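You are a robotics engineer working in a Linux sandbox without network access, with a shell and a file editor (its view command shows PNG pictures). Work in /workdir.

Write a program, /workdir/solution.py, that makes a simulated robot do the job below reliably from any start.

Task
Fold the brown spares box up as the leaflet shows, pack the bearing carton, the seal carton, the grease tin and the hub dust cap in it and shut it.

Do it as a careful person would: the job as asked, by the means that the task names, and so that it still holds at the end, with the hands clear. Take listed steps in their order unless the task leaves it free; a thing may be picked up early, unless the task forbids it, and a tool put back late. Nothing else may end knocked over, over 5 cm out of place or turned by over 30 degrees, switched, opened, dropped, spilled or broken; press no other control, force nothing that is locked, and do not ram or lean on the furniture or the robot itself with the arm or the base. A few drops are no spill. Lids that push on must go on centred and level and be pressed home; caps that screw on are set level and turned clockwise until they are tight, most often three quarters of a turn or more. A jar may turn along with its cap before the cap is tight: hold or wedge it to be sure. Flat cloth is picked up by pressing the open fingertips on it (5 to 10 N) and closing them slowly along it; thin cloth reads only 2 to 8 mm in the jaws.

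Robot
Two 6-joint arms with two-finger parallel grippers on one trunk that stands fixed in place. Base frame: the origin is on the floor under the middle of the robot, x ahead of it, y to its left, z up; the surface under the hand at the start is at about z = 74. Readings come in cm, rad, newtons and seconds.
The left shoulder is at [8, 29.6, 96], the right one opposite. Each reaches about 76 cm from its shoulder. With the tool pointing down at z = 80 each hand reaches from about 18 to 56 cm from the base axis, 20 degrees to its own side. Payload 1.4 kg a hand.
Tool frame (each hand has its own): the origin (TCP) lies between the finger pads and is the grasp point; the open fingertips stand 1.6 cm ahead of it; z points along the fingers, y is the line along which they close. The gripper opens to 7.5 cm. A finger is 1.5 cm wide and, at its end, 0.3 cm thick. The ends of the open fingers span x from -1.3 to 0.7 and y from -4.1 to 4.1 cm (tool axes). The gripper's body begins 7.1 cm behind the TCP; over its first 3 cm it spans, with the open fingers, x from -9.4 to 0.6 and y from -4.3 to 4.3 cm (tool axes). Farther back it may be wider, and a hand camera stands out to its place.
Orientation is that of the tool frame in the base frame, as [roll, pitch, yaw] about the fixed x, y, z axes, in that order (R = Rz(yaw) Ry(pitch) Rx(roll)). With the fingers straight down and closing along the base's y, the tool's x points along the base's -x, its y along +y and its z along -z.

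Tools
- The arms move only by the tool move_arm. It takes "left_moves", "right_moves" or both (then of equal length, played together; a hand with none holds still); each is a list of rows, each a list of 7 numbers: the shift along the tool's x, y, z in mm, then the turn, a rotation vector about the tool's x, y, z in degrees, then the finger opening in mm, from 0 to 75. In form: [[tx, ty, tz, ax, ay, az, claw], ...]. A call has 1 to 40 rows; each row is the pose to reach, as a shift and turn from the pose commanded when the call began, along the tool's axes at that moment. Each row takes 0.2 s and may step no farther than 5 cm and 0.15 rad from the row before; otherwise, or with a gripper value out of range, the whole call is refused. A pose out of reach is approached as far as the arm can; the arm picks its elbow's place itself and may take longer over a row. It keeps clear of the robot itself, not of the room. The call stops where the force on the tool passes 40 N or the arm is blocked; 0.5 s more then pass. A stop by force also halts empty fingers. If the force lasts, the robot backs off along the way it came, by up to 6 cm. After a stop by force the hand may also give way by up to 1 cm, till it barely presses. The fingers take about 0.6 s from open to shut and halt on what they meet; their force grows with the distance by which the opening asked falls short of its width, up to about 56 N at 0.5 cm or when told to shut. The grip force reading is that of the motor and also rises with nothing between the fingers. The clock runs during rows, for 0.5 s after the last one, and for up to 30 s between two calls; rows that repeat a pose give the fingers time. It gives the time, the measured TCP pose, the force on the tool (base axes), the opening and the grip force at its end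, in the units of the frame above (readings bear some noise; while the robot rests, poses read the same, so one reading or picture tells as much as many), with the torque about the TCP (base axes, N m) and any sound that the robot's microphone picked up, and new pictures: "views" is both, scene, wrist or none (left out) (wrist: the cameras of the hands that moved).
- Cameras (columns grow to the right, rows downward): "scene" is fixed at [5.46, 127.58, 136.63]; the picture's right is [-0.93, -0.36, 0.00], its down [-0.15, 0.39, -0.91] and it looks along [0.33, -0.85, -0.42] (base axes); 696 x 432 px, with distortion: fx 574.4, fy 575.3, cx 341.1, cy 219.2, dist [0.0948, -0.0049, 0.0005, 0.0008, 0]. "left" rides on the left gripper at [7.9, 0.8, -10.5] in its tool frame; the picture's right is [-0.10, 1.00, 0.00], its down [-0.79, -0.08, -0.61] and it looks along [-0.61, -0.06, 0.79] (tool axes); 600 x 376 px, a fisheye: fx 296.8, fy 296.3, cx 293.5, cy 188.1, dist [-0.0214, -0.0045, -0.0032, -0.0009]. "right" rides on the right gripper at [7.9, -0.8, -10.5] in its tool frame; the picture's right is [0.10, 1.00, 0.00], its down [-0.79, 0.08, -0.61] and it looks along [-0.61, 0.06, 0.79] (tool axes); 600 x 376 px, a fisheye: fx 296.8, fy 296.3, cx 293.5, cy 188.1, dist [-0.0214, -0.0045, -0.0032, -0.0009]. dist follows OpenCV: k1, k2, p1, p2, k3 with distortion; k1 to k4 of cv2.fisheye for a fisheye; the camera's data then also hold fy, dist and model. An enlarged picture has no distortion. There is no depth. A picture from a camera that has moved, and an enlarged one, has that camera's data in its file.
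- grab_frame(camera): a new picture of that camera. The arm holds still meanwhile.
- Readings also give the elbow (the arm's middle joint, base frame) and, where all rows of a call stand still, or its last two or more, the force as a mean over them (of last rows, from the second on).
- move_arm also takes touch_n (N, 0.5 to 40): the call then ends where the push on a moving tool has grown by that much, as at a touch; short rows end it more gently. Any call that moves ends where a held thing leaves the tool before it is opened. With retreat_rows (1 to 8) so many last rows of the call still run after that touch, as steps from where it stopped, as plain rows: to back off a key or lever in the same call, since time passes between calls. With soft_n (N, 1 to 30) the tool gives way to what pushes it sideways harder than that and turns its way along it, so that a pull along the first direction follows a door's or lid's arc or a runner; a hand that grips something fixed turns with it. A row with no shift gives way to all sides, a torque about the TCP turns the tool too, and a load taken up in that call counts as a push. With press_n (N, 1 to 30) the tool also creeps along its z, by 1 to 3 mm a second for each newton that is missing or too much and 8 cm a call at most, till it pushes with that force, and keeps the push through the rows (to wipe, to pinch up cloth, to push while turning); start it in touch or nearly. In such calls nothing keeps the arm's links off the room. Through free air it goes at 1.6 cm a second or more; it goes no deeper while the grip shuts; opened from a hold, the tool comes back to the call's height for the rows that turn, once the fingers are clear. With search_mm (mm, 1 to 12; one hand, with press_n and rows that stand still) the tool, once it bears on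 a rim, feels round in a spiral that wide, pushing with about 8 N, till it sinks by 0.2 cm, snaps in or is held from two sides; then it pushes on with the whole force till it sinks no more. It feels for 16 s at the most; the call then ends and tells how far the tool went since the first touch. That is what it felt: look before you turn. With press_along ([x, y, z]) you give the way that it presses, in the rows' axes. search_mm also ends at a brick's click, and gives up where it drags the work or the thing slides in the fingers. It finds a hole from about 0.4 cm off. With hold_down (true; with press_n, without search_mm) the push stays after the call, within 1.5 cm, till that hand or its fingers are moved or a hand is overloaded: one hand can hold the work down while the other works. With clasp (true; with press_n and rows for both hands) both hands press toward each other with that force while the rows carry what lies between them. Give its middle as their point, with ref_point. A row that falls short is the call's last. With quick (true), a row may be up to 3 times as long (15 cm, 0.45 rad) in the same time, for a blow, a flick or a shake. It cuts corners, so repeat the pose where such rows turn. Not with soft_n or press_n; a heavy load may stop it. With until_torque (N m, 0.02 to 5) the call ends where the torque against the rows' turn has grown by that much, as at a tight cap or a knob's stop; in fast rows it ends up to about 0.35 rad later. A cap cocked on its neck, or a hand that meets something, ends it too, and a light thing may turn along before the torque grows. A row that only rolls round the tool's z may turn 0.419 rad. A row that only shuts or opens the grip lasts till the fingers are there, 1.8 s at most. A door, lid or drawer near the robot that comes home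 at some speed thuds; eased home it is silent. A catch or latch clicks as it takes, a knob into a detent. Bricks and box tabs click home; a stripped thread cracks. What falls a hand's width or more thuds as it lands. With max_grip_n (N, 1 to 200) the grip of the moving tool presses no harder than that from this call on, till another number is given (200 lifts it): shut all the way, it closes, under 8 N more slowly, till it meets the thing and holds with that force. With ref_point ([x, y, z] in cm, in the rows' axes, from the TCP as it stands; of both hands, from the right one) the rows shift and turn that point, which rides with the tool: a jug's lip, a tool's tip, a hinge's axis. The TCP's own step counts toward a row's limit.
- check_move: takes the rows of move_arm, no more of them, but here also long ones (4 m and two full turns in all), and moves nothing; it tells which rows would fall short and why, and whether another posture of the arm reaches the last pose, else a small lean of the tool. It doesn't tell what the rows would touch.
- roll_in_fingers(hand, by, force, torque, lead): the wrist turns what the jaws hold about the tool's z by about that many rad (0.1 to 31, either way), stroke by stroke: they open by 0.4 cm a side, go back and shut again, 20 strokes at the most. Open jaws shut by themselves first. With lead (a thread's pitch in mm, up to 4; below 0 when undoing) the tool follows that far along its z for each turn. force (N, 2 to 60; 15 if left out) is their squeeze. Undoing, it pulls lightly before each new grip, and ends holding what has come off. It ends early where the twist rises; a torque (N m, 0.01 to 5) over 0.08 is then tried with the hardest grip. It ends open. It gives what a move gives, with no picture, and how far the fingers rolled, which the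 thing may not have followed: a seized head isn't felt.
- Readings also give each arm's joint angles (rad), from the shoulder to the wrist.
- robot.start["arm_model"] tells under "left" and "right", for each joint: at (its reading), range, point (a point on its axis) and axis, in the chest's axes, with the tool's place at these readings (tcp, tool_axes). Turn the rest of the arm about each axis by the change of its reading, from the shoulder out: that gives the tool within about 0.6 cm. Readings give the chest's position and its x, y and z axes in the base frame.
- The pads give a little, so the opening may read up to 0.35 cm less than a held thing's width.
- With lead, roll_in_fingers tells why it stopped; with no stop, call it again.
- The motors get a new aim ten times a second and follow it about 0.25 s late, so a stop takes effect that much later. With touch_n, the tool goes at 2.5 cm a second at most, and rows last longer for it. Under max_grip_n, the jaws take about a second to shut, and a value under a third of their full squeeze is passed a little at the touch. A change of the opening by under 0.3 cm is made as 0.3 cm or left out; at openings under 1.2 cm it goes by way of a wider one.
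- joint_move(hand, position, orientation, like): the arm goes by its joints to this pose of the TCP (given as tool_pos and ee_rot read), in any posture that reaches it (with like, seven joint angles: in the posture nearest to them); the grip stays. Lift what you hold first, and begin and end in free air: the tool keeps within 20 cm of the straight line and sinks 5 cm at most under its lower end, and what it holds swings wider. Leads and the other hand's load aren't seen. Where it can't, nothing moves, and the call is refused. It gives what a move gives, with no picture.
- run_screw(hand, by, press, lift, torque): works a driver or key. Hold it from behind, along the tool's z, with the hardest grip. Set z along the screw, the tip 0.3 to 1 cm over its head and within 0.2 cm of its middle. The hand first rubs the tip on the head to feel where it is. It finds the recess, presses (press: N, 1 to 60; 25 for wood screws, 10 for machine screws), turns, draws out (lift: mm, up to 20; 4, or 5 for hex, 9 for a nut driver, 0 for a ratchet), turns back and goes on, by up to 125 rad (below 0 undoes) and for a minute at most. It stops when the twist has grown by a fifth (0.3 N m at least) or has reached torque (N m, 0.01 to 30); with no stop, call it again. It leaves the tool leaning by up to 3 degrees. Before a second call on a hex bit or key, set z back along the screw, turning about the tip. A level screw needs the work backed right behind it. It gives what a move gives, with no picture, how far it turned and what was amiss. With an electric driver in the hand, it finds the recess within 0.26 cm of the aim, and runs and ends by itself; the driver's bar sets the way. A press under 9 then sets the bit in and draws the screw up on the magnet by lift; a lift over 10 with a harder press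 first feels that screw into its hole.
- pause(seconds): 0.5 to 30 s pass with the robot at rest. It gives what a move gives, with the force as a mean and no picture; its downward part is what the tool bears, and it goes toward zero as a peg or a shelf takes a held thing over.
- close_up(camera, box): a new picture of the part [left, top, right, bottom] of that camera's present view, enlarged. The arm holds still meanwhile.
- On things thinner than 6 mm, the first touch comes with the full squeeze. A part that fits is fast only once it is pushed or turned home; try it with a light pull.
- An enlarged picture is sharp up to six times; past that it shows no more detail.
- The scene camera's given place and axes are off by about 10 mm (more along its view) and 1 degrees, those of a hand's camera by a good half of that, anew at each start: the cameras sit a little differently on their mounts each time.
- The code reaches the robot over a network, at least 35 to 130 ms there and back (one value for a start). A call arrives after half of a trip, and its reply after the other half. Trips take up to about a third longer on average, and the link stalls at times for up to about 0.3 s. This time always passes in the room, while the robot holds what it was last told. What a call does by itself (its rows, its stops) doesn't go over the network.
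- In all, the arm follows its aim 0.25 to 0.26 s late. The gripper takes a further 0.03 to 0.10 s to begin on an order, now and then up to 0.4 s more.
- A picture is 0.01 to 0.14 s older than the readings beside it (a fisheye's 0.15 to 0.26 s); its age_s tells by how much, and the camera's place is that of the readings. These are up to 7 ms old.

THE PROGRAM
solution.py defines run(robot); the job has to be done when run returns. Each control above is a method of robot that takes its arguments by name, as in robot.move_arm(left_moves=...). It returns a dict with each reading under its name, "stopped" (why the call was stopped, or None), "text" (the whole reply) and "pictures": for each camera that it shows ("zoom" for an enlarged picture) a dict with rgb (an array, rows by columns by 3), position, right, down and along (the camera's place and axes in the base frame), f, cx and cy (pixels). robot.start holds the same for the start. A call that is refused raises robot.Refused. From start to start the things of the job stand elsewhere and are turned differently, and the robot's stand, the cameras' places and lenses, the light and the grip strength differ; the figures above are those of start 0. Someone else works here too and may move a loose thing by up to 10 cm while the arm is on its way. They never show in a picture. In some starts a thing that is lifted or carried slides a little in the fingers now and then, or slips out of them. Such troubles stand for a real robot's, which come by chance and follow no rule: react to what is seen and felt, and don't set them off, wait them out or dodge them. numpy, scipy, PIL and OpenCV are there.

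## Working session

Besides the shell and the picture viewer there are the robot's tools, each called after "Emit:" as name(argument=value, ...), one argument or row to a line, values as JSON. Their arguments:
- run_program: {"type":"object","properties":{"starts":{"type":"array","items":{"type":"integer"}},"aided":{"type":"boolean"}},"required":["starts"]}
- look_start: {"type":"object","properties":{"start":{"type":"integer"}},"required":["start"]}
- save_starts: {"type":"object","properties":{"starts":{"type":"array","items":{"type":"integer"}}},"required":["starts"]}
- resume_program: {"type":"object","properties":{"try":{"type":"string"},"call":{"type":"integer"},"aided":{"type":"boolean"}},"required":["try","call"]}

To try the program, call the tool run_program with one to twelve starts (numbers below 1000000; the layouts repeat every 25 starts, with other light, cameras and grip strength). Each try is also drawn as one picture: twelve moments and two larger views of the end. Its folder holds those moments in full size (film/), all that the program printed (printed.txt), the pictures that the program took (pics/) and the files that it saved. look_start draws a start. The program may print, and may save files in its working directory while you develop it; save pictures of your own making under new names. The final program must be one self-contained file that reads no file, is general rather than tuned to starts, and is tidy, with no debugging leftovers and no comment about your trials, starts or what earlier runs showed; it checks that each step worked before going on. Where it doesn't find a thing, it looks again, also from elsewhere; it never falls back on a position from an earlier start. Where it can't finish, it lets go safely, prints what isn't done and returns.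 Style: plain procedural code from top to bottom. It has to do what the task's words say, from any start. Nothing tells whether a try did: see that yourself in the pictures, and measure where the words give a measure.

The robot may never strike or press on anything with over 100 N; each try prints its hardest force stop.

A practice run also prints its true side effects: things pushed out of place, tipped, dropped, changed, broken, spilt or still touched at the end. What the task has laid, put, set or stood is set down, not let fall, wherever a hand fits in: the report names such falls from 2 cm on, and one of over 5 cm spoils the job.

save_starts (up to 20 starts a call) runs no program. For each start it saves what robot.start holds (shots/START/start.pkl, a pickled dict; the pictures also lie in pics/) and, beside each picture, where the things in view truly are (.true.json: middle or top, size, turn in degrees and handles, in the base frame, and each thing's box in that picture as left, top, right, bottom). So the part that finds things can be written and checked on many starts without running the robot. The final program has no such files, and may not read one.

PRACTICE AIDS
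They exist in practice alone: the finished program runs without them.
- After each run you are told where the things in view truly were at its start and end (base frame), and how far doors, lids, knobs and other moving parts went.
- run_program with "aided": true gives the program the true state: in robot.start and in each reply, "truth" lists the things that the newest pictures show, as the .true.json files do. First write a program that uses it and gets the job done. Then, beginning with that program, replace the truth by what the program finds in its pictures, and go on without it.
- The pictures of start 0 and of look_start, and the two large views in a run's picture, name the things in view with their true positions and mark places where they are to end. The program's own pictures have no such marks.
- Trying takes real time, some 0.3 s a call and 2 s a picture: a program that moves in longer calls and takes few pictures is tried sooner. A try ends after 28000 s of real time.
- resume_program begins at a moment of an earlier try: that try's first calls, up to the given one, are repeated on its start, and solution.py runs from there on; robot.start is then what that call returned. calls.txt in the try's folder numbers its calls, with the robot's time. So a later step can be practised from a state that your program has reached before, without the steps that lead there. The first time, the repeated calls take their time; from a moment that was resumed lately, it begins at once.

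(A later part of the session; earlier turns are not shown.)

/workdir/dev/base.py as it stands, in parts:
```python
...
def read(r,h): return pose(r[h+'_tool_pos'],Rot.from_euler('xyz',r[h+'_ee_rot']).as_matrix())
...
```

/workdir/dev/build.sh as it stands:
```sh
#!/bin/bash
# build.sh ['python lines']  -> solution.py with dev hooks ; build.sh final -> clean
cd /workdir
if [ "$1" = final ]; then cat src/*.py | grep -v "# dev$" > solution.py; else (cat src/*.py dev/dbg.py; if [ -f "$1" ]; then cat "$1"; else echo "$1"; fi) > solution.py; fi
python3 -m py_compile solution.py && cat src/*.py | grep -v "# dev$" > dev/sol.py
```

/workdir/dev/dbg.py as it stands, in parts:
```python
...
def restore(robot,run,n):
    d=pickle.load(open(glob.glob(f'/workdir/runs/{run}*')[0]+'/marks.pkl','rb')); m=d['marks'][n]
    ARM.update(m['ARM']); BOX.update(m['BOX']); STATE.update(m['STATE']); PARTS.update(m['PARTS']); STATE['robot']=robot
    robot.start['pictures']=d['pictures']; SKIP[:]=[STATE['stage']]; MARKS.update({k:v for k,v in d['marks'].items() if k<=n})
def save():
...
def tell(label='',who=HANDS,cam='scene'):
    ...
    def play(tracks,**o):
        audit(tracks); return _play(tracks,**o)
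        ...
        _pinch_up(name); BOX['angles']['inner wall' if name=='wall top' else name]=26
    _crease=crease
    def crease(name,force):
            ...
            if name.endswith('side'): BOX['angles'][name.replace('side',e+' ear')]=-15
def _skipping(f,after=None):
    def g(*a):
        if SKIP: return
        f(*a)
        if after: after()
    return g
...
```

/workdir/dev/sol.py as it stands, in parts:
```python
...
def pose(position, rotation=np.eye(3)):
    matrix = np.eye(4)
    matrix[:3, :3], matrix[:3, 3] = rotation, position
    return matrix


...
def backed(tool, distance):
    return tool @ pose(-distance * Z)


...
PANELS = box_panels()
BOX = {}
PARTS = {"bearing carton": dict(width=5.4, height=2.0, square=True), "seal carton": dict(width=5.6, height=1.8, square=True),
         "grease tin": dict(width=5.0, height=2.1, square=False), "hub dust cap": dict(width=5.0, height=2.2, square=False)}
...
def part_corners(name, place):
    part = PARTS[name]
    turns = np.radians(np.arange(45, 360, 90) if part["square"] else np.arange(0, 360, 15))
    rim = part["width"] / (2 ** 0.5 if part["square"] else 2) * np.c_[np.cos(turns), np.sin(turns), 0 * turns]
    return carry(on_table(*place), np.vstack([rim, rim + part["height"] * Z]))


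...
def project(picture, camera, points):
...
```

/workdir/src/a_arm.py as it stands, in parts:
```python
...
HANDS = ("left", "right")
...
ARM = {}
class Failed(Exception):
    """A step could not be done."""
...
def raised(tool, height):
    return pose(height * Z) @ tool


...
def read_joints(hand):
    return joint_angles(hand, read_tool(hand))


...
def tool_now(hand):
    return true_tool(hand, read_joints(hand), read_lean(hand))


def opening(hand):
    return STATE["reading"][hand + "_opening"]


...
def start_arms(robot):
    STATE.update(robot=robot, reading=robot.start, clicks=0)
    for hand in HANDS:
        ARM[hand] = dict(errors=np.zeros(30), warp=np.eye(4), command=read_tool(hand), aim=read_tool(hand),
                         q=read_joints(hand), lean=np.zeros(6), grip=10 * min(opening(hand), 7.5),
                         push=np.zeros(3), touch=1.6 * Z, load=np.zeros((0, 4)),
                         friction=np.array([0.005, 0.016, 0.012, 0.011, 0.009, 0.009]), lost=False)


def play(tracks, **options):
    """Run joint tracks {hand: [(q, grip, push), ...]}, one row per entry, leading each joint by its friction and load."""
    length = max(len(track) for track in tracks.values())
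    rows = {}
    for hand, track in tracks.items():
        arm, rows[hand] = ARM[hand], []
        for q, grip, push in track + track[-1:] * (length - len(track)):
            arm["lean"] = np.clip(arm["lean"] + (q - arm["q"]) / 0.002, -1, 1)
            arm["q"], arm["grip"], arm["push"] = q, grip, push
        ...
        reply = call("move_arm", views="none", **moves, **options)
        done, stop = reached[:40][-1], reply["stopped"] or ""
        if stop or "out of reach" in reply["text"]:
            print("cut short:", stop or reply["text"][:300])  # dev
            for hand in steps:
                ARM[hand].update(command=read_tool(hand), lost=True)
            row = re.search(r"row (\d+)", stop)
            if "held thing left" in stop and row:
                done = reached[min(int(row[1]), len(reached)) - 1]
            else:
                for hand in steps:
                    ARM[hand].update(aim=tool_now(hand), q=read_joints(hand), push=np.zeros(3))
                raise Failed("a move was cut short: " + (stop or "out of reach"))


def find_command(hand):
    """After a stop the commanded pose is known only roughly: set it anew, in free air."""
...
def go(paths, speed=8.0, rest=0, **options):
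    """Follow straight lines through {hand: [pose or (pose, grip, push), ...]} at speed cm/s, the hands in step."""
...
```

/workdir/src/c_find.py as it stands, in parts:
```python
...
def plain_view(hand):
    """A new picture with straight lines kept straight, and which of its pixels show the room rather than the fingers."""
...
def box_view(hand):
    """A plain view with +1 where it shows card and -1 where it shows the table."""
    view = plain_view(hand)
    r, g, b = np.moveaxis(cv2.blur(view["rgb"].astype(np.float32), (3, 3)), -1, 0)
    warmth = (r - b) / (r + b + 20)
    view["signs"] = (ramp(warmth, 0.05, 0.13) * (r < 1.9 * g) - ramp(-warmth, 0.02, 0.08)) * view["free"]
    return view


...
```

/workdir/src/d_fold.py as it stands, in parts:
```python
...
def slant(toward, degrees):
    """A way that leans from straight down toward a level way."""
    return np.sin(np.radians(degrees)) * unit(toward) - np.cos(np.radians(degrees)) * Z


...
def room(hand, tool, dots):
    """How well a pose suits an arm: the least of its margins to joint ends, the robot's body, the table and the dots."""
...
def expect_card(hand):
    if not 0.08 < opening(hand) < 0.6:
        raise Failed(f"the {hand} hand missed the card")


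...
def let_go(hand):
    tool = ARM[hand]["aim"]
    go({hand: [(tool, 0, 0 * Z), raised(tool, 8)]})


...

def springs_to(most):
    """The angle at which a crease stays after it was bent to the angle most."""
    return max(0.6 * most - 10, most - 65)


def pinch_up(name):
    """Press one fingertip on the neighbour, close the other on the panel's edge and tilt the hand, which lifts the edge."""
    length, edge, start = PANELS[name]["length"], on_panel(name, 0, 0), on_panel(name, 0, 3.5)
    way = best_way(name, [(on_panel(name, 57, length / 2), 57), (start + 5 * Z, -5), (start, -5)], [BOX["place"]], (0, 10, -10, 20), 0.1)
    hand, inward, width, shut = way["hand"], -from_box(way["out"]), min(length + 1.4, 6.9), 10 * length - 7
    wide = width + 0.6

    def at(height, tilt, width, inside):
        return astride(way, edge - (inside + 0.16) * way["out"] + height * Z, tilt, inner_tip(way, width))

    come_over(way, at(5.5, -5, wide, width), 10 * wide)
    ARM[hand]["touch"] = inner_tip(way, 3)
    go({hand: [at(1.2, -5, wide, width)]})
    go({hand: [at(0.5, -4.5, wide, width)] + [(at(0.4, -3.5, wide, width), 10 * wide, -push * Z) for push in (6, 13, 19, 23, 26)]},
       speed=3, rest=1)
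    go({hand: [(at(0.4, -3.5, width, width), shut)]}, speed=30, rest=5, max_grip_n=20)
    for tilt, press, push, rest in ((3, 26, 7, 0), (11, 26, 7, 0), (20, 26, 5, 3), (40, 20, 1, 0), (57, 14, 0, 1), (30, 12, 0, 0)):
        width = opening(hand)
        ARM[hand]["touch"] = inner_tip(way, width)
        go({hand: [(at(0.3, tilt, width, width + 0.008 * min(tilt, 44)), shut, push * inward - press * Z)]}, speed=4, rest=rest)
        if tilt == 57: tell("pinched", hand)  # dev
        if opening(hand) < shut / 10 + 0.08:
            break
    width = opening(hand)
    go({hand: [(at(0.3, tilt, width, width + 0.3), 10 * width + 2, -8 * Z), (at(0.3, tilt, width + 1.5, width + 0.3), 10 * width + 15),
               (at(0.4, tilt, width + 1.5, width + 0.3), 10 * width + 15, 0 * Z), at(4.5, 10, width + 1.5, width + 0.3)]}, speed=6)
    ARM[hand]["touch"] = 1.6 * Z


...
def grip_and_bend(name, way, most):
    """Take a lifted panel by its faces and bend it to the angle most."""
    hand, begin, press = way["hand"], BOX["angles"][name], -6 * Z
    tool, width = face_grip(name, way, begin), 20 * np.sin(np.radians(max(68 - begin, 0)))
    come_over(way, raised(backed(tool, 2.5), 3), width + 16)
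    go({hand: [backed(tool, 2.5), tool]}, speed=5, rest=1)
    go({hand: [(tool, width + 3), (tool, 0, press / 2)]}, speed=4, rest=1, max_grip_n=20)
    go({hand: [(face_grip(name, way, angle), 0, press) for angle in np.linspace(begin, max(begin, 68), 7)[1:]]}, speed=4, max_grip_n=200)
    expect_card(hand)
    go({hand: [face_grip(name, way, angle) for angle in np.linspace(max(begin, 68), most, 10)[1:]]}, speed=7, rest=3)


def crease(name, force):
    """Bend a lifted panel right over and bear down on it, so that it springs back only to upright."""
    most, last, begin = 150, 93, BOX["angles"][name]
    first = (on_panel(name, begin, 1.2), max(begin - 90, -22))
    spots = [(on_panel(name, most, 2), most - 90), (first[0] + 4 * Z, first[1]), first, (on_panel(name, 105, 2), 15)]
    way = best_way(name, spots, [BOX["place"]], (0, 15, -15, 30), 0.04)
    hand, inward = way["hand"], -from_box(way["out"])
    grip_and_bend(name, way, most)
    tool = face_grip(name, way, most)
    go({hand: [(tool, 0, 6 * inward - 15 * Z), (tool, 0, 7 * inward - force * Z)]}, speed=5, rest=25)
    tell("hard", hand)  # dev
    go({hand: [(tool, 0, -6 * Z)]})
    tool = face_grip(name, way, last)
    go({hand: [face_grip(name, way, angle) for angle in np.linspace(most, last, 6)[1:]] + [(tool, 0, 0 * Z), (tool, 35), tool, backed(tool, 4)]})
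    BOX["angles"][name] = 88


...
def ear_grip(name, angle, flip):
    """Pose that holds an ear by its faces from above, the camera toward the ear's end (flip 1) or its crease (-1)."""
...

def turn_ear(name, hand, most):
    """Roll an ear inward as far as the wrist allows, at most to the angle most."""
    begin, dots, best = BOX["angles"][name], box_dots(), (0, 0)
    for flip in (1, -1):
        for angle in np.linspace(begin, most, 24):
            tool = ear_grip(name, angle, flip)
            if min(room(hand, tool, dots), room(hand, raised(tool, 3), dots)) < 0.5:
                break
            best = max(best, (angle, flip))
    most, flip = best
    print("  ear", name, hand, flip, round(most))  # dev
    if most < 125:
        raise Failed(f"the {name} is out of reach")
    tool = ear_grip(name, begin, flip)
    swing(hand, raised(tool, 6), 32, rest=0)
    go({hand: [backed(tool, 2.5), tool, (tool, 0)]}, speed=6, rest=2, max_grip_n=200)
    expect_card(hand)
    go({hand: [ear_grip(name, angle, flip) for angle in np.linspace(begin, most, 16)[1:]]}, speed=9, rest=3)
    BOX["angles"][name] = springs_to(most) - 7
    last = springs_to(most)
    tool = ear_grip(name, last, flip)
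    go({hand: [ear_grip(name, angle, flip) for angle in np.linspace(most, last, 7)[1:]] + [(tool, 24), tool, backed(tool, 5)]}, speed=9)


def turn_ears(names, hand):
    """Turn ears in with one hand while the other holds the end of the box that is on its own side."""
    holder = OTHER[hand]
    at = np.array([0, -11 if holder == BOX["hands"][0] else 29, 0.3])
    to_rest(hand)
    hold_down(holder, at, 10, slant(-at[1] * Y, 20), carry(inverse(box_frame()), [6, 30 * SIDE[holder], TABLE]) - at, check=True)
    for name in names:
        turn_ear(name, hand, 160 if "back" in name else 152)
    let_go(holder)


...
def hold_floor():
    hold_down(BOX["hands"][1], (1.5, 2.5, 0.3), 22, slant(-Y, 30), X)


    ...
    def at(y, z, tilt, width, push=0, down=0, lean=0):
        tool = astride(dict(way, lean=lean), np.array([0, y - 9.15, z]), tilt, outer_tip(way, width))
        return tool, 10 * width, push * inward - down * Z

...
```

```bash
cd /workdir && python3 - <<'EOF'
p='src/d_fold.py'; s=open(p).read()
s=s.replace('''        for angle in np.linspace(begin, most, 24):
            tool = ear_grip(name, angle, flip)
            if min(room(hand, tool, dots), room(hand, raised(tool, 3), dots)) < 0.5:''','''        for angle in np.linspace(begin, most, 60):
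            tool = ear_grip(name, angle, flip)
            if min(room(hand, tool, dots), room(hand, raised(tool, 3), dots)) < 0:''')
s=s.replace('''def turn_ear(name, hand, most):
    """Roll an ear inward as far as the wrist allows, at most to the angle most."""
    begin, dots, best''','''def turn_ear(name, hand):
    """Roll an ear inward. A back ear is bent farther and for longer, since the back wall can't push it in."""
    most, rest = (162, 25) if "back" in name else (152, 3)
    begin, dots, best''')
s=s.replace('''np.linspace(begin, most, 16)[1:]]}, speed=9, rest=3)
    BOX["angles"][name] = springs_to(most) - 7
    last = springs_to(most)
    tool = ear_grip(name, last, flip)
    go({hand: [ear_grip(name, angle, flip) for angle in np.linspace(most, last, 7)[1:]]''','''np.linspace(begin, most, 16)[1:]]}, speed=9, rest=rest)
    tell("ear", hand)  # dev
    BOX["angles"][name] = most - 72
    tool = ear_grip(name, most - 66, flip)
    go({hand: [ear_grip(name, angle, flip) for angle in np.linspace(most, most - 66, 7)[1:]]''')
s=s.replace('''turn_ear(name, hand, 160 if "back" in name else 152)''','turn_ear(name, hand)')
s=s.replace('''def springs_to(most):
    """The angle at which a crease stays after it was bent to the angle most."""
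    return max(0.6 * most - 10, most - 65)


''','')
s=s.replace('''(1.5, 2.5, 0.3), 22, slant(-Y, 30), X)''','''(1.5, 2.8, 0.3), 22, slant(-Y, 25), X)''')
s=s.replace('''    go({hand: [(tool, 0, 6 * inward - 15 * Z), (tool, 0, 7 * inward - force * Z)]}, speed=5, rest=25)
''','''    go({hand: [(tool, 0, 6 * inward - 15 * Z), (tool, 0, 7 * inward - force * Z)]}, speed=5, rest=25, may_stop=True)
''')
s=s.replace('''    BOX["angles"][name] = 88
''','''    BOX["angles"].update({other: -17 for other, panel in PANELS.items() if panel["parent"] == name}, **{name: 88})
''')
s=s.replace('''max(begin, 68), 7)[1:]]}, speed=4, max_grip_n=200)''','''max(begin, 68), 7)[1:]]}, speed=4, rest=2, max_grip_n=200)''')
s=s.replace("if not 0.08 < opening(hand) < 0.6:","if not 0.08 < opening(hand) < 0.9:")
s=s.replace('''    go({hand: [at(0.5, -4.5, wide, width)] + [(at(0.4, -3.5, wide, width), 10 * wide, -push * Z) for push in (6, 13, 19, 23, 26)]},
       speed=3, rest=1)
    go({hand: [(at(0.4, -3.5, width, width), shut)]}, speed=30, rest=5, max_grip_n=20)
    for tilt, press, push, rest in ((3, 26, 7, 0), (11, 26, 7, 0), (20, 26, 5, 3), (40, 20, 1, 0), (57, 14, 0, 1), (30, 12, 0, 0)):''','''    go({hand: [at(0.5, -4.5, wide, width)] + [(at(0.4, -3.5, wide, width), 10 * wide, -push * Z) for push in (6, 13, 19, firm - 3)]},
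       speed=3, rest=1)
    go({hand: [(at(0.4, -3.5, width, width), shut)]}, speed=30, rest=5, max_grip_n=20)
    for tilt, press, push, rest in ((3, firm, 7, 0), (11, firm, 7, 0), (20, firm, 5, 3), (40, 20, 1, 0), (57, 14, 0, 1), (30, 12, 0, 0)):''')
s=s.replace('''    wide = width + 0.6
''','''    wide, firm = width + 0.6, 26 - 2 * min(ARM[hand]["stops"], 2)
''')
open(p,'w').write(s)

p='src/a_arm.py'; s=open(p).read()
s=s.replace("lost=False)","lost=False, stops=0)")
s=s.replace("def play(tracks, **options):","def play(tracks, may_stop=False, **options):")
s=s.replace('''                done = reached[min(int(row[1]), len(reached)) - 1]
            else:
                for hand in steps:
                    ARM[hand].update(aim=tool_now(hand), q=read_joints(hand), push=np.zeros(3))
                raise Failed("a move was cut short: " + (stop or "out of reach"))''','''                done = reached[min(int(row[1]), len(reached)) - 1]
                continue
            for hand in steps:
                ARM[hand]["stops"] += np.linalg.norm(ARM[hand]["push"]) > 20 and "force" in stop
                ARM[hand].update(aim=tool_now(hand), q=read_joints(hand), push=np.zeros(3))
            if may_stop:
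                return
            raise Failed("a move was cut short: " + (stop or "out of reach"))''')
open(p,'w').write(s)

p='src/c_find.py'; s=open(p).read()
s=s.replace('''    """A plain view with +1 where it shows card and -1 where it shows the table."""
    view = plain_view(hand)
''','''    """A plain view with +1 where it shows card and -1 where it shows the table; the parts are left out."""
    view = plain_view(hand)
    for name, part in PARTS.items():
        if "place" in part:
            outline = project(view, view["camera"], part_corners(name, part["place"]))
            cv2.fillConvexPoly(view["free"], cv2.convexHull(np.clip(outline, -3000, 3000).astype(np.int32)), 0)
''')
open(p,'w').write(s)
s=open('dev/dbg.py').read()
a=s.index("    _crease=crease"); b=s.index("def _skipping")
s=s[:a]+s[b:]
s=s.replace("    robot.start['pictures']=d['pictures'];","    for h in HANDS: ARM[h].setdefault('stops',0)\n    robot.start['pictures']=d['pictures'];")
open('dev/dbg.py','w').write(s)
EOF
dev/build.sh '' && (dev/dry 7 | grep -E '!|ear|Try|Not|calls|Err' & dev/dry 4 | grep -E '!|ear|Try|Not|calls|Err'; wait)
```

```text
  bearing carton [ 54.9  41.8 -15. ]
[2] park bearing carton
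[35] t81 the near side wall [43.5  0.5 45.2]
[43] t104 the near side wall [42.2  2.6 45.9]
  way near side left [0, -1] 0 -4 5.6
[52] t129 the near side wall [42.2  2.6 45.9]
  way near side left [0, -1] 15 4 3.7
[63] t167 the near side wall [42.2  2.6 45.9]
  way near side right [0, 1] 0 0 6.0
[99] t279 the ears [40.  -4.5 13. ]
  ear near back ear right -1 162
  ear near front ear right -1 152
  ear far front ear right 1 152
[119] t359 the ears [40.  -4.5 13. ]
  ear far back ear left 1 162
[131] t404 the ears [40.  -4.5 13. ]
  ! let_go:1109 raise_front:1330 {'arms': (0.19, 'housing-housing row6/7')}
  ! look:1868 g:1876 {'arms': (0.65, 'housing-housing row0/14')}
  way near side right [0, 1] -15 4 3.6
  way near lid wing right [0, 1] 20 0 4.0
[199] t607 the near lid wing [ 30.3 -18.  -46. ]
  way near lid wing right [0, 1] 15 -2 2.6
[210] t647 the near lid wing [ 30.3 -18.  -46. ]
  way near side left [0, 1] -15 4 3.6
[271] pack bearing carton
  grip bearing carton 3.0 -29 12
calls 311 t 940 cpu 31
  bearing carton [  36.9   47.5 -178. ]
[2] park bearing carton
[46] t115 the near side wall [ 43.5  -0.8 140. ]
[54] t138 the near side wall [ 42.2  -2.7 134.9]
  way near side right [0, -1] 0 -4 5.6
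[63] t162 the near side wall [ 42.2  -2.7 134.9]
  way near side right [0, -1] 15 4 3.7
[74] t200 the near side wall [ 42.2  -2.7 134.9]
  way near side left [0, 1] 0 0 6.0
[110] t314 the ears [ 40.    4.5 167. ]
  ear near back ear left -1 162
  ear near front ear left -1 152
  ear far front ear left 1 152
[130] t393 the ears [ 40.    4.5 167. ]
  ear far back ear right 1 162
[142] t438 the ears [ 40.    4.5 167. ]
  ! let_go:1109 raise_front:1330 {'arms': (0.19, 'housing-housing row6/7')}
  ! look:1868 g:1876 {'arms': (0.63, 'housing-housing row0/14')}
  way near side left [0, 1] -15 4 3.6
  way near lid wing left [0, 1] 20 0 4.0
[210] t641 the near lid wing [ 30.3  18.  226. ]
  way near lid wing left [0, 1] 15 -2 2.6
[221] t681 the near lid wing [ 30.3  18.  226. ]
  way near side right [0, 1] -15 4 3.6
[259] pack bearing carton
  grip bearing carton 3.0 -28 12
calls 321 t 977 cpu 31
```

```bash
cd /workdir && python3 - <<'EOF'
p='src/d_fold.py'; s=open(p).read()
s=s.replace('''    go({hand: [(tool, 0, 0 * Z), raised(tool, 8)]})''','''    go({hand: [(tool, 0, 0 * Z), raised(tool, 1), raised(backed(tool, 7), 1)]})''')
open(p,'w').write(s)
EOF
dev/build.sh '' && (dev/dry 7 | grep -E '!|Try|Not|calls|Err' & dev/dry 4 | grep -E '!|Try|Not|calls|Err'; wait)
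```

```text
calls 311 t 943 cpu 31
calls 321 t 980 cpu 31
```

Emit:
run_program(
  starts=[4,7,12],
  aided=true,
)

```text
start 4: the program ran to its end; ended at 1050 s after 436 calls; force stops 0; side effects: none; picture: runs/059_start4/film.png
truly, at the start (base frame, cm): brown spares box middle [51.7, -13.9, 74.1], turned 41.0 degrees; bearing carton middle [54.9, 41.8, 75.0], turned -15.0 degrees; brown spares box inside top [51.6, -13.8, 74.3], turned 41.0 degrees; seal carton middle [42.3, 23.2, 74.9], turned -16.0 degrees; grease tin middle [51.6, -50.5, 75.1], turned 145.0 degrees; hub dust cap middle [34.0, -32.0, 75.1], turned -75.0 degrees; brown spares box lid flap middle [29.3, 11.6, 74.1], turned to 0.0 degrees (shut 90.0, open 0.0); brown spares box left lid wing middle [28.5, -3.1, 74.1], turned to 0.0 degrees (shut 90.0, open 0.0); brown spares box lid middle [36.5, 3.5, 74.1], turned to 0.0 degrees (shut 90.0, open 0.0); brown spares box right lid wing middle [43.9, 10.5, 74.1], turned to 0.0 degrees (shut 90.0, open 0.0); brown spares box back wall middle [43.9, -5.0, 74.1], turned to -0.0 degrees (shut 90.0, open 0.0); brown spares box left back ear middle [35.5, -12.5, 74.1], turned to 0.0 degrees (shut 90.0, open 0.0); brown spares box right back ear middle [52.4, 2.4, 74.1], turned to 0.0 degrees (shut 90.0, open 0.0); brown spares box left side middle [43.2, -21.4, 74.1], turned to 0.0 degrees (shut 90.0, open 0.0); brown spares box left front ear middle [51.0, -30.2, 74.1], turned to -0.0 degrees (shut 90.0, open 0.0); brown spares box right side middle [60.2, -6.4, 74.1], turned to 0.0 degrees (shut 90.0, open 0.0)
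truly, at the end (base frame, cm): brown spares box middle [30.0, -18.7, 74.2], turned -44.0 degrees; bearing carton middle [54.9, 41.8, 75.0], turned -15.0 degrees; brown spares box inside top [30.1, -18.6, 74.3], turned -44.0 degrees; seal carton middle [40.4, 40.7, 74.9], turned 18.0 degrees; grease tin middle [51.6, -50.5, 75.1], turned 145.0 degrees; hub dust cap middle [39.4, -42.0, 75.1], turned -91.0 degrees; brown spares box wall top middle [23.9, -25.1, 79.5], turned to 80.5 degrees (shut 90.0, open 0.0); brown spares box right front ear middle [28.0, -29.0, 76.7], turned to 89.6 degrees (shut 90.0, open 0.0); brown spares box front wall middle [23.6, -25.3, 76.8], turned to 89.5 degrees (shut 90.0, open 0.0); brown spares box inner wall middle [24.1, -24.8, 76.9], turned to 98.6 degrees (shut 90.0, open 0.0); brown spares box right side middle [36.2, -24.7, 76.8], turned to 91.0 degrees (shut 90.0, open 0.0); brown spares box right back ear middle [40.2, -16.4, 76.8], turned to 91.5 degrees (shut 90.0, open 0.0); brown spares box left side middle [23.7, -12.7, 76.8], turned to 88.8 degrees (shut 90.0, open 0.0); brown spares box left back ear middle [31.8, -8.5, 76.9], turned to 93.8 degrees (shut 90.0, open 0.0); brown spares box back wall middle [38.2, -10.2, 74.2], turned to -0.0 degrees (shut 90.0, open 0.0); brown spares box left lid wing middle [38.9, 5.3, 74.2], turned to 0.4 degrees (shut 90.0, open 0.0)
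truly, parts that move: brown spares box lid flap turns from 90 (shut) to 0 (open) degrees: 0 at the start, 0 to 0.3 on the way, 0.3 at the end; brown spares box left lid wing turns from 90 (shut) to 0 (open) degrees: 0 at the start, 0 to 0.5 on the way, 0.4 at the end; brown spares box lid turns from 90 (shut) to 0 (open) degrees: 0 at the start, -0.3 to 1.1 on the way, 0 at the end; brown spares box right lid wing turns from 90 (shut) to 0 (open) degrees: 0 at the start, 0 to 150.2 on the way, 89 at the end; brown spares box back wall turns from 90 (shut) to 0 (open) degrees: -0 at the start, -1.3 to 0.3 on the way, -0 at the end; brown spares box left back ear turns from 90 (shut) to 0 (open) degrees: 0 at the start, -40.5 to 161.1 on the way, 93.8 at the end; brown spares box right back ear turns from 90 (shut) to 0 (open) degrees: 0 at the start, -40.9 to 158 on the way, 91.5 at the end; brown spares box left side turns from 90 (shut) to 0 (open) degrees: 0 at the start, 0 to 151.5 on the way, 88.8 at the end

start 7: the program ran to its end; ended at 1068 s after 470 calls; force stops 0; side effects: none; picture: runs/059_start7/film.png
truly, at the start (base frame, cm): brown spares box middle [51.9, 11.9, 74.1], turned 174.0 degrees; bearing carton middle [36.9, 47.5, 75.0], turned -178.0 degrees; brown spares box inside top [51.9, 11.8, 74.3], turned 174.0 degrees; seal carton middle [65.8, 36.4, 74.9], turned 129.0 degrees; grease tin middle [37.4, -26.6, 75.1], turned -14.0 degrees; hub dust cap middle [26.2, 1.2, 75.1], turned -16.0 degrees; brown spares box right lid wing middle [39.3, -10.4, 74.1], turned to 0.0 degrees (shut 90.0, open 0.0); brown spares box right back ear middle [39.5, 1.4, 74.1], turned to 0.0 degrees (shut 90.0, open 0.0); brown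 spares box right front ear middle [41.8, 24.7, 74.1], turned to -0.0 degrees (shut 90.0, open 0.0); brown spares box lid middle [49.6, -11.1, 74.1], turned to 0.0 degrees (shut 90.0, open 0.0); brown spares box right side middle [40.7, 13.1, 74.1], turned to 0.0 degrees (shut 90.0, open 0.0); brown spares box back wall middle [50.7, 0.2, 74.1], turned to -0.0 degrees (shut 90.0, open 0.0); brown spares box lid flap middle [48.5, -21.9, 74.1], turned to 0.0 degrees (shut 90.0, open 0.0); brown spares box front wall middle [53.1, 23.7, 74.1], turned to -0.0 degrees (shut 90.0, open 0.0); brown spares box wall top middle [53.4, 26.7, 74.1], turned to -0.0 degrees (shut 90.0, open 0.0); brown spares box inner wall middle [53.7, 29.6, 74.1], turned to -0.0 degrees (shut 90.0, open 0.0)
truly, at the end (base frame, cm): brown spares box middle [31.5, 17.7, 74.2], turned -135.0 degrees; bearing carton middle [36.9, 47.5, 75.0], turned -178.0 degrees; brown spares box inside top [31.7, 17.6, 74.3], turned -135.0 degrees; seal carton middle [50.8, 42.0, 74.9], turned 105.0 degrees; grease tin middle [42.2, -41.3, 75.1], turned -37.0 degrees; hub dust cap middle [52.6, -43.0, 75.1], turned -121.0 degrees; brown spares box wall top middle [25.3, 24.0, 79.5], turned to 82.2 degrees (shut 90.0, open 0.0); brown spares box left front ear middle [29.4, 28.0, 76.8], turned to 89.6 degrees (shut 90.0, open 0.0); brown spares box front wall middle [25.1, 24.2, 76.8], turned to 89.5 degrees (shut 90.0, open 0.0); brown spares box inner wall middle [25.6, 23.7, 76.9], turned to 97.0 degrees (shut 90.0, open 0.0); brown spares box left side middle [37.7, 23.8, 76.8], turned to 89.5 degrees (shut 90.0, open 0.0); brown spares box left back ear middle [41.9, 15.4, 76.8], turned to 88.2 degrees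 (shut 90.0, open 0.0); brown spares box right side middle [25.4, 11.6, 76.8], turned to 88.9 degrees (shut 90.0, open 0.0); brown spares box right back ear middle [33.5, 7.5, 76.9], turned to 94.1 degrees (shut 90.0, open 0.0); brown spares box back wall middle [39.9, 9.3, 74.2], turned to -0.0 degrees (shut 90.0, open 0.0); brown spares box right lid wing middle [40.8, -6.2, 74.2], turned to 0.5 degrees (shut 90.0, open 0.0)
truly, parts that move: brown spares box right lid wing turns from 90 (shut) to 0 (open) degrees: 0 at the start, 0 to 0.5 on the way, 0.5 at the end; brown spares box right back ear turns from 90 (shut) to 0 (open) degrees: 0 at the start, -31.4 to 161.8 on the way, 94.1 at the end; brown spares box right front ear turns from 90 (shut) to 0 (open) degrees: -0 at the start, -30.9 to 151.7 on the way, 89.6 at the end; brown spares box lid turns from 90 (shut) to 0 (open) degrees: 0 at the start, -0.3 to 2.6 on the way, 0 at the end; brown spares box right side turns from 90 (shut) to 0 (open) degrees: 0 at the start, 0 to 149 on the way, 88.9 at the end; brown spares box back wall turns from 90 (shut) to 0 (open) degrees: -0 at the start, -1.7 to 0.3 on the way, -0 at the end; brown spares box lid flap turns from 90 (shut) to 0 (open) degrees: 0 at the start, 0 to 0.3 on the way, 0.3 at the end; brown spares box front wall turns from 90 (shut) to 0 (open) degrees: -0 at the start, -0.2 to 90.6 on the way, 89.5 at the end

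start 12: the program ran to its end; ended at 821 s after 375 calls; force stops 1, the hardest at 40 N; side effects: none; picture: runs/059_start12/film.png
truly, at the start (base frame, cm): brown spares box middle [48.2, -1.3, 74.1], turned -164.0 degrees; bearing carton middle [75.2, 20.9, 75.0], turned 149.0 degrees; brown spares box inside top [48.2, -1.5, 74.3], turned -164.0 degrees; seal carton middle [33.9, 28.2, 74.9], turned -29.0 degrees; grease tin middle [27.4, -10.5, 75.1], turned -91.0 degrees; hub dust cap middle [32.6, -43.8, 75.1], turned -32.0 degrees; brown spares box inner wall middle [43.3, 15.8, 74.1], turned to -0.0 degrees (shut 90.0, open 0.0); brown spares box wall top middle [44.1, 13.0, 74.1], turned to -0.0 degrees (shut 90.0, open 0.0); brown spares box right back ear middle [40.6, -15.7, 74.1], turned to 0.0 degrees (shut 90.0, open 0.0); brown spares box right front ear middle [34.1, 6.9, 74.1], turned to -0.0 degrees (shut 90.0, open 0.0); brown spares box right side middle [37.3, -4.4, 74.1], turned to 0.0 degrees (shut 90.0, open 0.0); brown spares box front wall middle [45.0, 10.1, 74.1], turned to -0.0 degrees (shut 90.0, open 0.0); brown spares box right lid wing middle [44.7, -26.7, 74.1], turned to 0.0 degrees (shut 90.0, open 0.0); brown spares box left front ear middle [55.8, 13.1, 74.1], turned to -0.0 degrees (shut 90.0, open 0.0); brown spares box back wall middle [51.4, -12.7, 74.1], turned to -0.0 degrees (shut 90.0, open 0.0); brown spares box lid middle [54.5, -23.5, 74.1], turned to 0.0 degrees (shut 90.0, open 0.0)
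truly, at the end (base frame, cm): brown spares box middle [44.6, -2.6, 74.2], turned 138.0 degrees; bearing carton middle [50.7, 35.2, 75.0], turned -170.0 degrees; brown spares box inside top [44.5, -2.7, 74.3], turned 138.0 degrees; seal carton middle [40.2, 42.0, 74.9], turned 20.0 degrees; grease tin middle [47.0, -48.2, 75.1], turned 170.0 degrees; hub dust cap middle [34.1, -46.9, 75.1], turned -6.0 degrees; brown spares box lid flap middle [21.8, -27.8, 74.2], turned to 0.2 degrees (shut 90.0, open 0.0); brown spares box left lid wing middle [36.5, -26.9, 74.2], turned to 0.1 degrees (shut 90.0, open 0.0); brown spares box lid middle [29.1, -19.8, 74.1], turned to -0.0 degrees (shut 90.0, open 0.0); brown spares box left back ear middle [44.1, -17.7, 76.8], turned to -21.9 degrees (shut 90.0, open 0.0); brown spares box right lid wing middle [21.2, -13.1, 74.2], turned to 0.3 degrees (shut 90.0, open 0.0); brown spares box back wall middle [36.7, -11.4, 74.1], turned to 0.0 degrees (shut 90.0, open 0.0); brown spares box right front ear middle [45.3, 12.4, 76.8], turned to -15.7 degrees (shut 90.0, open 0.0); brown spares box right back ear middle [29.7, -4.8, 76.8], turned to -16.0 degrees (shut 90.0, open 0.0); brown spares box right side middle [38.1, 3.3, 76.8], turned to 87.6 degrees (shut 90.0, open 0.0); brown spares box left side middle [51.0, -8.4, 76.8], turned to 89.0 degrees (shut 90.0, open 0.0)
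truly, parts that move: brown spares box inner wall turns from 90 (shut) to 0 (open) degrees: -0 at the start, -0.3 to 56.2 on the way, 25.9 at the end; brown spares box wall top turns from 90 (shut) to 0 (open) degrees: -0 at the start, -0.2 to 12.6 on the way, 1 at the end; brown spares box right back ear turns from 90 (shut) to 0 (open) degrees: 0 at the start, -34.5 to 0.2 on the way, -16 at the end; brown spares box right front ear turns from 90 (shut) to 0 (open) degrees: -0 at the start, -34.1 to 0.1 on the way, -15.7 at the end; brown spares box right side turns from 90 (shut) to 0 (open) degrees: 0 at the start, 0 to 149.6 on the way, 87.6 at the end; brown spares box front wall turns from 90 (shut) to 0 (open) degrees: -0 at the start, -0.3 to 0.6 on the way, -0 at the end; brown spares box right lid wing turns from 90 (shut) to 0 (open) degrees: 0 at the start, 0 to 0.3 on the way, 0.3 at the end; brown spares box left front ear turns from 90 (shut) to 0 (open) degrees: -0 at the start, -45.1 to 0.5 on the way, -21.6 at the end
```

```bash
cd /workdir; cat > dev/s <<'EOF'
#!/bin/bash
# dev/s N : short report of the last N runs
for d in $(ls -d /workdir/runs/* | tail -${1:-1}); do echo "== $d"; grep -vE '^  way|^  survey .* 1\.[0-9]+ next|^  slide|^  grip .* 3.0 |^  ear|^\[[0-9]+\] (park|pack)|^    check.*gain -?([0-9]{1,3}|[12][0-9]{3})$|err -?0\.[0-4],-?0\.[0-4],-?[0-9] score (0.00|1...) q (0.[89]|1)' $d/out.txt | sed -e 's/(the readings are.*//; s/; the commanded pose.*//; s/^\(\[[0-9]*\]\) t[0-9]* \(the \)\?/\1 /; s/ err -\?0\.[0-3],-\?0\.[0-3],-\?0\.[0-9]//; s/ sh 0\.9[0-9]//' | grep -v '^cut short: stopped.*limit' | cut -c1-${W:-170}; done
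EOF
chmod +x dev/s; dev/s 3
```

```text
== /workdir/runs/059_start12
gauge [-1.1 -0.2 -0.6]
  survey err bearing carton [-1.5 -1.6]
  park hub dust cap 3.9 [ 33 -47]
  park seal carton 3.7 [40 42]
  grip bearing carton -6.5 -24 12
  park bearing carton 3.6 [51 35]
Trying again: a move was cut short: stopped in row 2 (left hand): the force on the tool passed its limit at 40 N 
[114] park bearing carton: 47.1,-1.5,-165 
  park grease tin 3.2 [ 46 -48]
[150] park grease tin: 47.3,-1.5,-165 
[160] near side wall: 43.6,-4.3,151 nFe=0(0) nBe=2(0) nS=0(0)
[170] near side wall: 42.8,-3.9,140 nFe=-1(0) nBe=1(0) nS=-0(0)
[180] near side wall: 42.3,-3.4,137 nFe=-1(0) nBe=1(0) nS=0(0)
    (192) pinched: box 43.4,-3.1,137 nS=59 | r tip(8.4 4.0 0.2) F(-1 -1 -11) o4.83
[198] near side wall: 42.3,-3.3,137 nFe=-0(0) nBe=4(0) nS=29(27)
    (207) hard: box 43.5,-3.2,136 nFe=-33 nBe=-34 nS=150 | r tip(4.8 -4.1 1.1) F(-6 1 -22) o0.22
[213] near side wall: 42.3,-3.4,137 nFe=-13(-16) nBe=-16(-16) nS=88(88)
    (225) pinched: box 43.5,-3.3,138 fS=60 | r tip(-8.2 4.2 0.1) F(-0 -1 -12) o4.83
[231] far side wall: 42.5,-3.5,137 fFe=-0(0) fBe=4(0) fS=22(26)
    (240) hard: box 43.7,-3.2,137 fFe=-45 fBe=-46 fS=153 | r tip(-4.7 3.6 1.3) F(3 -1 -24) o0.22
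[246] far side wall: 43.0,-4.0,136 fFe=-21(-22) fBe=-21(-22) fS=92(90)
cut short: stopped in row 3 (left hand): the arm was blocked (hand on something outside)
Trying again: a move was cut short: stopped in row 3 (left hand): the arm was blocked (hand on something outside)
[261] lifting the inner wall: 42.3,-4.6,137 inn=-6(0)
    (273) pinched: box 43.5,-4.3,137 fS=89 top=10 inn=53 | l tip(2.3 -14.3 0.1) F(0 0 -12) o5.06
[278] lifting the inner wall: 42.5,-4.4,137 inn=12(23)
[293] lifting the inner wall: 42.7,-4.1,137 inn=14(25)
[306] lifting the inner wall: 43.0,-3.9,137 inn=13(26)
cut short: stopped in row 6 (left hand): the arm was blocked (hand on something outside)
Trying again: a move was cut short: stopped in row 6 (left hand): the arm was blocked (hand on something outside)
[322] lifting the inner wall: 42.7,-3.8,137 inn=11(26)
    check left [-0.2 -0.6  0.1] gain 3124
[336] lifting the inner wall: 42.9,-3.6,137 inn=12(26)
[348] lifting the inner wall: 43.1,-3.2,137 inn=11(26)
[360] lifting the inner wall: 43.3,-3.1,137 inn=16(26)
[372] lifting the inner wall: 43.6,-2.7,137 inn=17(26)
Not finished: lifting the inner wall could not be done.
    (375) end: box 44.6,-2.6,138 fS=89 |
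calls 375 t 821 cpu 42
== /workdir/runs/059_start4
gauge [0.2 0.1 0.6]
[69] hub dust cap 34.0,-31.8 err -0.4,0.3,0 score 0.00 q 0.78
  park hub dust cap 3.8 [ 40 -42]
  park seal carton 3.6 [41 41]
[95] park seal carton: 51.9,-13.8,42 
[105] near side wall: 43.5,1.3,47 nFe=0(0) nBe=3(0) nS=0(0)
[115] near side wall: 42.7,2.4,46 nFe=0(0) nBe=3(0) nS=2(0)
    (127) pinched: box 42.7,2.2,46 nS=59 | l tip(8.3 4.2 0.1) F(-1 -1 -11) o4.73
[133] near side wall: 42.6,2.2,46 nFe=0(0) nBe=3(0) nS=29(27)
    (142) hard: box 43.0,2.6,47 nFe=-40 nBe=-40 nS=152 | l tip(3.7 -4.3 1.3) F(-3 -1 -24) o0.23
[148] near side wall: 41.6,1.8,44 nFe=-17(-19) nBe=-18(-19) nS=88(89)
    (160) pinched: box 41.4,1.4,44 fS=58 | l tip(-7.7 3.9 0.2) F(-1 -0 -12) o4.84
[166] far side wall: 41.5,1.5,45 fFe=0(1) fBe=4(0) fS=21(26)
    (175) hard: box 41.3,1.1,44 fFe=-40 fBe=-41 fS=151 | l tip(-4.7 -0.3 1.1) F(4 -1 -23) o0.23
[181] far side wall: 41.9,1.7,46 fFe=-19(-19) fBe=-20(-20) fS=91(89)
    (193) pinched: box 42.1,1.4,46 inn=19 | r tip(2.0 -14.5 0.0) F(0 1 -12) o4.97
[198] lifting the inner wall: 42.3,1.5,46 inn=17(19)
[208] ears: 39.9,-4.0,15 nFe=-17(-19) fFe=-19(-19) nBe=-19(-19) fBe=-20(-20)
    (218) ear: box 39.6,-4.2,14 nBe=161 | r tip(7.8 5.7 3.7) F(-1 0 -2) o0.22
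    (223) ear: box 39.6,-4.2,14 nFe=152 nBe=94 | r tip(7.4 -5.9 3.5) F(-0 0 1) o0.22
    (228) ear: box 39.8,-4.2,15 fFe=152 | r tip(-6.7 -5.3 4.1) F(0 0 -2) o0.2
[234] ears: 39.9,-4.1,15 nFe=80(80) fFe=80(80) nBe=90(94) fBe=-21(-20)
    (244) ear: box 39.7,-4.2,15 nBe=94 fBe=158 fS=86 | l tip(-7.2 4.9 3.6) F(-1 -0 2) o0.22
[250] ears: 39.9,-4.1,16 nFe=80(80) fFe=80(80) nBe=90(94) fBe=90(93)
    (264) front up: box 39.7,-4.7,15 nFe=89 fFe=89 nBe=94 nS=84 fS=83 F=88 inn=19 | r tip(-0.1 -8.8 9.9) F(0 4 3) o0.2
[270] front wall: 40.0,-4.5,16 fS=91(83) F=42(43) inn=56(54)
cut short: stopped in row 7 (right hand): the held thing left the tool
    (281) pinched: box 39.8,-4.8,15 nFe=90 fFe=90 nBe=94 fS=87 F=90 top=50 inn=124 | r tip(4.3 -8.8 3.3) F(-0 -0 -13) o1.04
  ~ 285 heard: click, click
    (286) cycle 7.5: box 39.8,-4.7,15 nFe=90 fFe=90 nBe=94 F=90 top=81 inn=98 | r tip(-6.1 -8.9 5.2) F(1 0 -24) o1.31
[294] front wall: 40.0,-4.6,16 F=90(90) inn=94(98)
[304] far lid wing: 30.4,-18.2,-45 err -0.1,0.1,-1.0 fW=4(nan)
cut short: stopped in row 6 (right hand): the arm was blocked (hand on something outside)
Trying again: a move was cut short: stopped in row 6 (right hand): the arm was blocked (hand on something outside)
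[322] far lid wing: 30.2,-18.3,-44 fW=14(7)
cut short: stopped in row 3 (right hand): the arm was blocked (hand on something outside)
Trying again: a move was cut short: stopped in row 3 (right hand): the arm was blocked (hand on something outside)
[339] far lid wing: 30.3,-18.2,-44 fW=13(7)
cut short: stopped in row 3 (right hand): the arm was blocked (hand on something outside)
Trying again: a move was cut short: stopped in row 3 (right hand): the arm was blocked (hand on something outside)
[354] far lid wing: 30.0,-18.4,-44 fW=13(7)
cut short: stopped in row 3 (right hand): the arm was blocked (hand on something outside)
Trying again: a move was cut short: stopped in row 3 (right hand): the arm was blocked (hand on something outside)
[369] far lid wing: 29.8,-18.7,-44 fW=14(7)
cut short: stopped in row 3 (right hand): the arm was blocked (hand on something outside)
Trying again: a move was cut short: stopped in row 3 (right hand): the arm was blocked (hand on something outside)
[384] far lid wing: 29.6,-18.8,-44 err 0.0,0.1,-1.2 fW=14(7)
cut short: stopped in row 3 (right hand): the arm was blocked (hand on something outside)
Trying again: a move was cut short: stopped in row 3 (right hand): the arm was blocked (hand on something outside)
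[399] far lid wing: 29.4,-19.0,-44 err -0.1,-0.1,-1.2 fW=13(7)
cut short: stopped in row 7 (right hand): the held thing left the tool
    (411) pinched: box 29.5,-18.9,-44 nBe=94 fW=32 | r tip(-8.0 24.7 0.6) F(0 0 0) o3.74
[417] far lid wing: 29.8,-19.2,-44 fW=38(32)
cut short: stopped in row 28 (right hand): the arm was blocked
    (426) hard: box 29.7,-18.8,-43 nBe=94 fW=150 | r tip(-5.2 25.0 1.1) F(0 0 0) o0.22
[433] far lid wing: 30.0,-18.9,-44 fW=92(89)
Not finished: the far lid wing could not be done.
    (436) end: box 30.0,-18.7,-44 nBe=94 top=80 inn=99 |
calls 436 t 1050 cpu 44
== /workdir/runs/059_start7
gauge [-1.4  0.   0.1]
  park seal carton 3.7 [50 42]
  park grease tin 3.7 [ 41 -41]
  grip hub dust cap 2.0 30 12
[101] hub dust cap 24.9,1.3 err -0.0,0.1,0 score 0.00 q 0.78
  park hub dust cap 2.1 [ 52 -43]
[113] park hub dust cap: 50.6,11.9,174 
[123] near side wall: 43.6,-2.0,139 nFe=0(0) nBe=4(0) nS=0(0)
[133] near side wall: 42.8,-2.4,136 nFe=0(0) nBe=4(0) nS=0(0)
    (145) pinched: box 44.1,-2.4,136 nS=58 | r tip(8.4 4.2 0.2) F(-1 -1 -11) o4.81
[151] near side wall: 42.9,-2.3,136 nFe=0(0) nBe=4(0) nS=23(27)
    (160) hard: box 44.3,-2.7,136 nFe=-31 nBe=-31 nS=149 | r tip(4.9 0.2 1.1) F(-6 -1 -21) o0.21
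[166] near side wall: 42.4,-2.2,137 nFe=-17(-14) nBe=-14(-14) nS=87(88)
    (178) pinched: box 43.6,-2.3,137 fS=59 | r tip(-8.1 4.0 0.1) F(-0 -1 -12) o4.84
[184] far side wall: 42.3,-2.3,137 fFe=1(1) fBe=1(0) fS=26(26)
    (193) hard: box 43.6,-2.2,137 fFe=-43 fBe=-44 fS=152 | r tip(-4.6 3.5 1.3) F(3 -1 -24) o0.23
[199] far side wall: 42.9,-2.7,137 fFe=-20(-21) fBe=-20(-21) fS=90(89)
cut short: stopped in row 3 (left hand): the arm was blocked (hand on something outside)
Trying again: a move was cut short: stopped in row 3 (left hand): the arm was blocked (hand on something outside)
[214] lifting the inner wall: 42.3,-3.0,137 inn=-0(0)
cut short: stopped in row 6 (left hand): the arm was blocked (hand on something outside)
Trying again: a move was cut short: stopped in row 6 (left hand): the arm was blocked (hand on something outside)
[230] lifting the inner wall: 41.6,-3.8,137 inn=-2(0)
    (242) pinched: box 43.1,-3.6,138 top=8 inn=56 | l tip(2.1 -14.4 0.1) F(0 0 -12) o5.04
[247] lifting the inner wall: 41.8,-3.5,137 inn=22(24)
[257] ears: 40.1,4.1,166 nFe=-17(-14) fFe=-22(-20) nBe=-15(-14) fBe=-23(-21)
    (267) ear: box 41.4,3.9,166 nBe=162 | l tip(7.9 5.9 3.9) F(-0 1 -1) o0.21
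    (272) ear: box 41.4,3.9,166 nFe=152 nBe=95 | l tip(7.1 -5.6 3.6) F(-0 -1 0) o0.21
    (277) ear: box 41.4,4.0,165 tilt 1 fFe=152 | l tip(-6.9 -4.7 4.0) F(-0 -0 1) o0.21
[283] ears: 40.2,4.3,166 nFe=80(80) fFe=80(80) nBe=90(95) fBe=-22(-21)
    (293) ear: box 41.1,4.3,164 tilt 1 nBe=95 fBe=152 | r tip(-6.6 6.1 4.6) F(-1 -3 -0) o0.23
[299] ears: 39.7,4.4,163 nFe=80(80) fFe=81(80) nBe=90(95) fBe=89(89)
    (313) front up: box 41.2,4.8,164 nFe=90 fFe=90 nBe=95 nS=83 fS=84 F=90 inn=16 | l tip(-0.0 -8.5 9.8) F(0 3 4) o0.21
[319] front wall: 39.9,4.6,164 F=43(43) inn=52(51)
    (330) pinched: box 41.2,4.8,164 nFe=90 fFe=90 nBe=95 F=91 top=57 inn=122 | l tip(4.4 -8.9 2.6) F(-0 -0 -9) o0.83
  ~ 334 heard: click, click
    (335) cycle 7.5: box 41.2,4.8,164 nFe=90 fFe=90 nBe=95 F=90 top=83 inn=96 | l tip(-5.8 -8.9 5.2) F(0 0 -24) o1.3
[342] front wall: 40.0,5.0,164 F=101(90) inn=94(97)
[352] far lid wing: 30.6,18.2,-133 err -0.1,0.4,0.5 F=101(90) fW=3(0)
cut short: stopped in row 3 (left hand): the arm was blocked (hand on something outside)
Trying again: a move was cut short: stopped in row 3 (left hand): the arm was blocked (hand on something outside)
[367] far lid wing: 30.3,18.1,-135 F=101(90) fW=6(0)
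cut short: stopped in row 3 (left hand): the arm was blocked (hand on something outside)
Trying again: a move was cut short: stopped in row 3 (left hand): the arm was blocked (hand on something outside)
[382] far lid wing: 29.9,18.3,-135 err -0.2,0.5,0.5 F=101(90) fW=7(0)
cut short: stopped in row 3 (left hand): the arm was blocked (hand on something outside)
Trying again: a move was cut short: stopped in row 3 (left hand): the arm was blocked (hand on something outside)
[397] far lid wing: 29.7,18.3,-136 err -0.2,0.5,0.1 F=101(90) fW=5(1)
cut short: stopped in row 3 (left hand): the arm was blocked (hand on something outside)
Trying again: a move was cut short: stopped in row 3 (left hand): the arm was blocked (hand on something outside)
[412] far lid wing: 29.5,18.2,-137 err -0.0,0.4,0.1 F=101(90) fW=6(2)
cut short: stopped in row 3 (left hand): the arm was blocked (hand on something outside)
Trying again: a move was cut short: stopped in row 3 (left hand): the arm was blocked (hand on something outside)
[427] far lid wing: 29.3,18.4,-138 err 0.0,0.4,0.4 F=101(90) fW=7(2)
cut short: stopped in row 3 (left hand): the arm was blocked (hand on something outside)
Trying again: a move was cut short: stopped in row 3 (left hand): the arm was blocked (hand on something outside)
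[442] far lid wing: 28.9,18.4,-138 F=101(90) fW=10(2)
[452] far lid wing: 30.2,18.2,-134 err -0.3,0.6,-0.1 F=101(90) fW=10(2)
cut short: stopped in row 3 (left hand): the arm was blocked (hand on something outside)
Trying again: a move was cut short: stopped in row 3 (left hand): the arm was blocked (hand on something outside)
[467] far lid wing: 29.9,18.1,-135 err -0.2,0.4,-0.1 F=101(90) fW=10(3)
Not finished: the far lid wing could not be done.
    (470) end: box 31.5,17.7,-135 nBe=94 F=90 top=82 |
calls 470 t 1068 cpu 48
```

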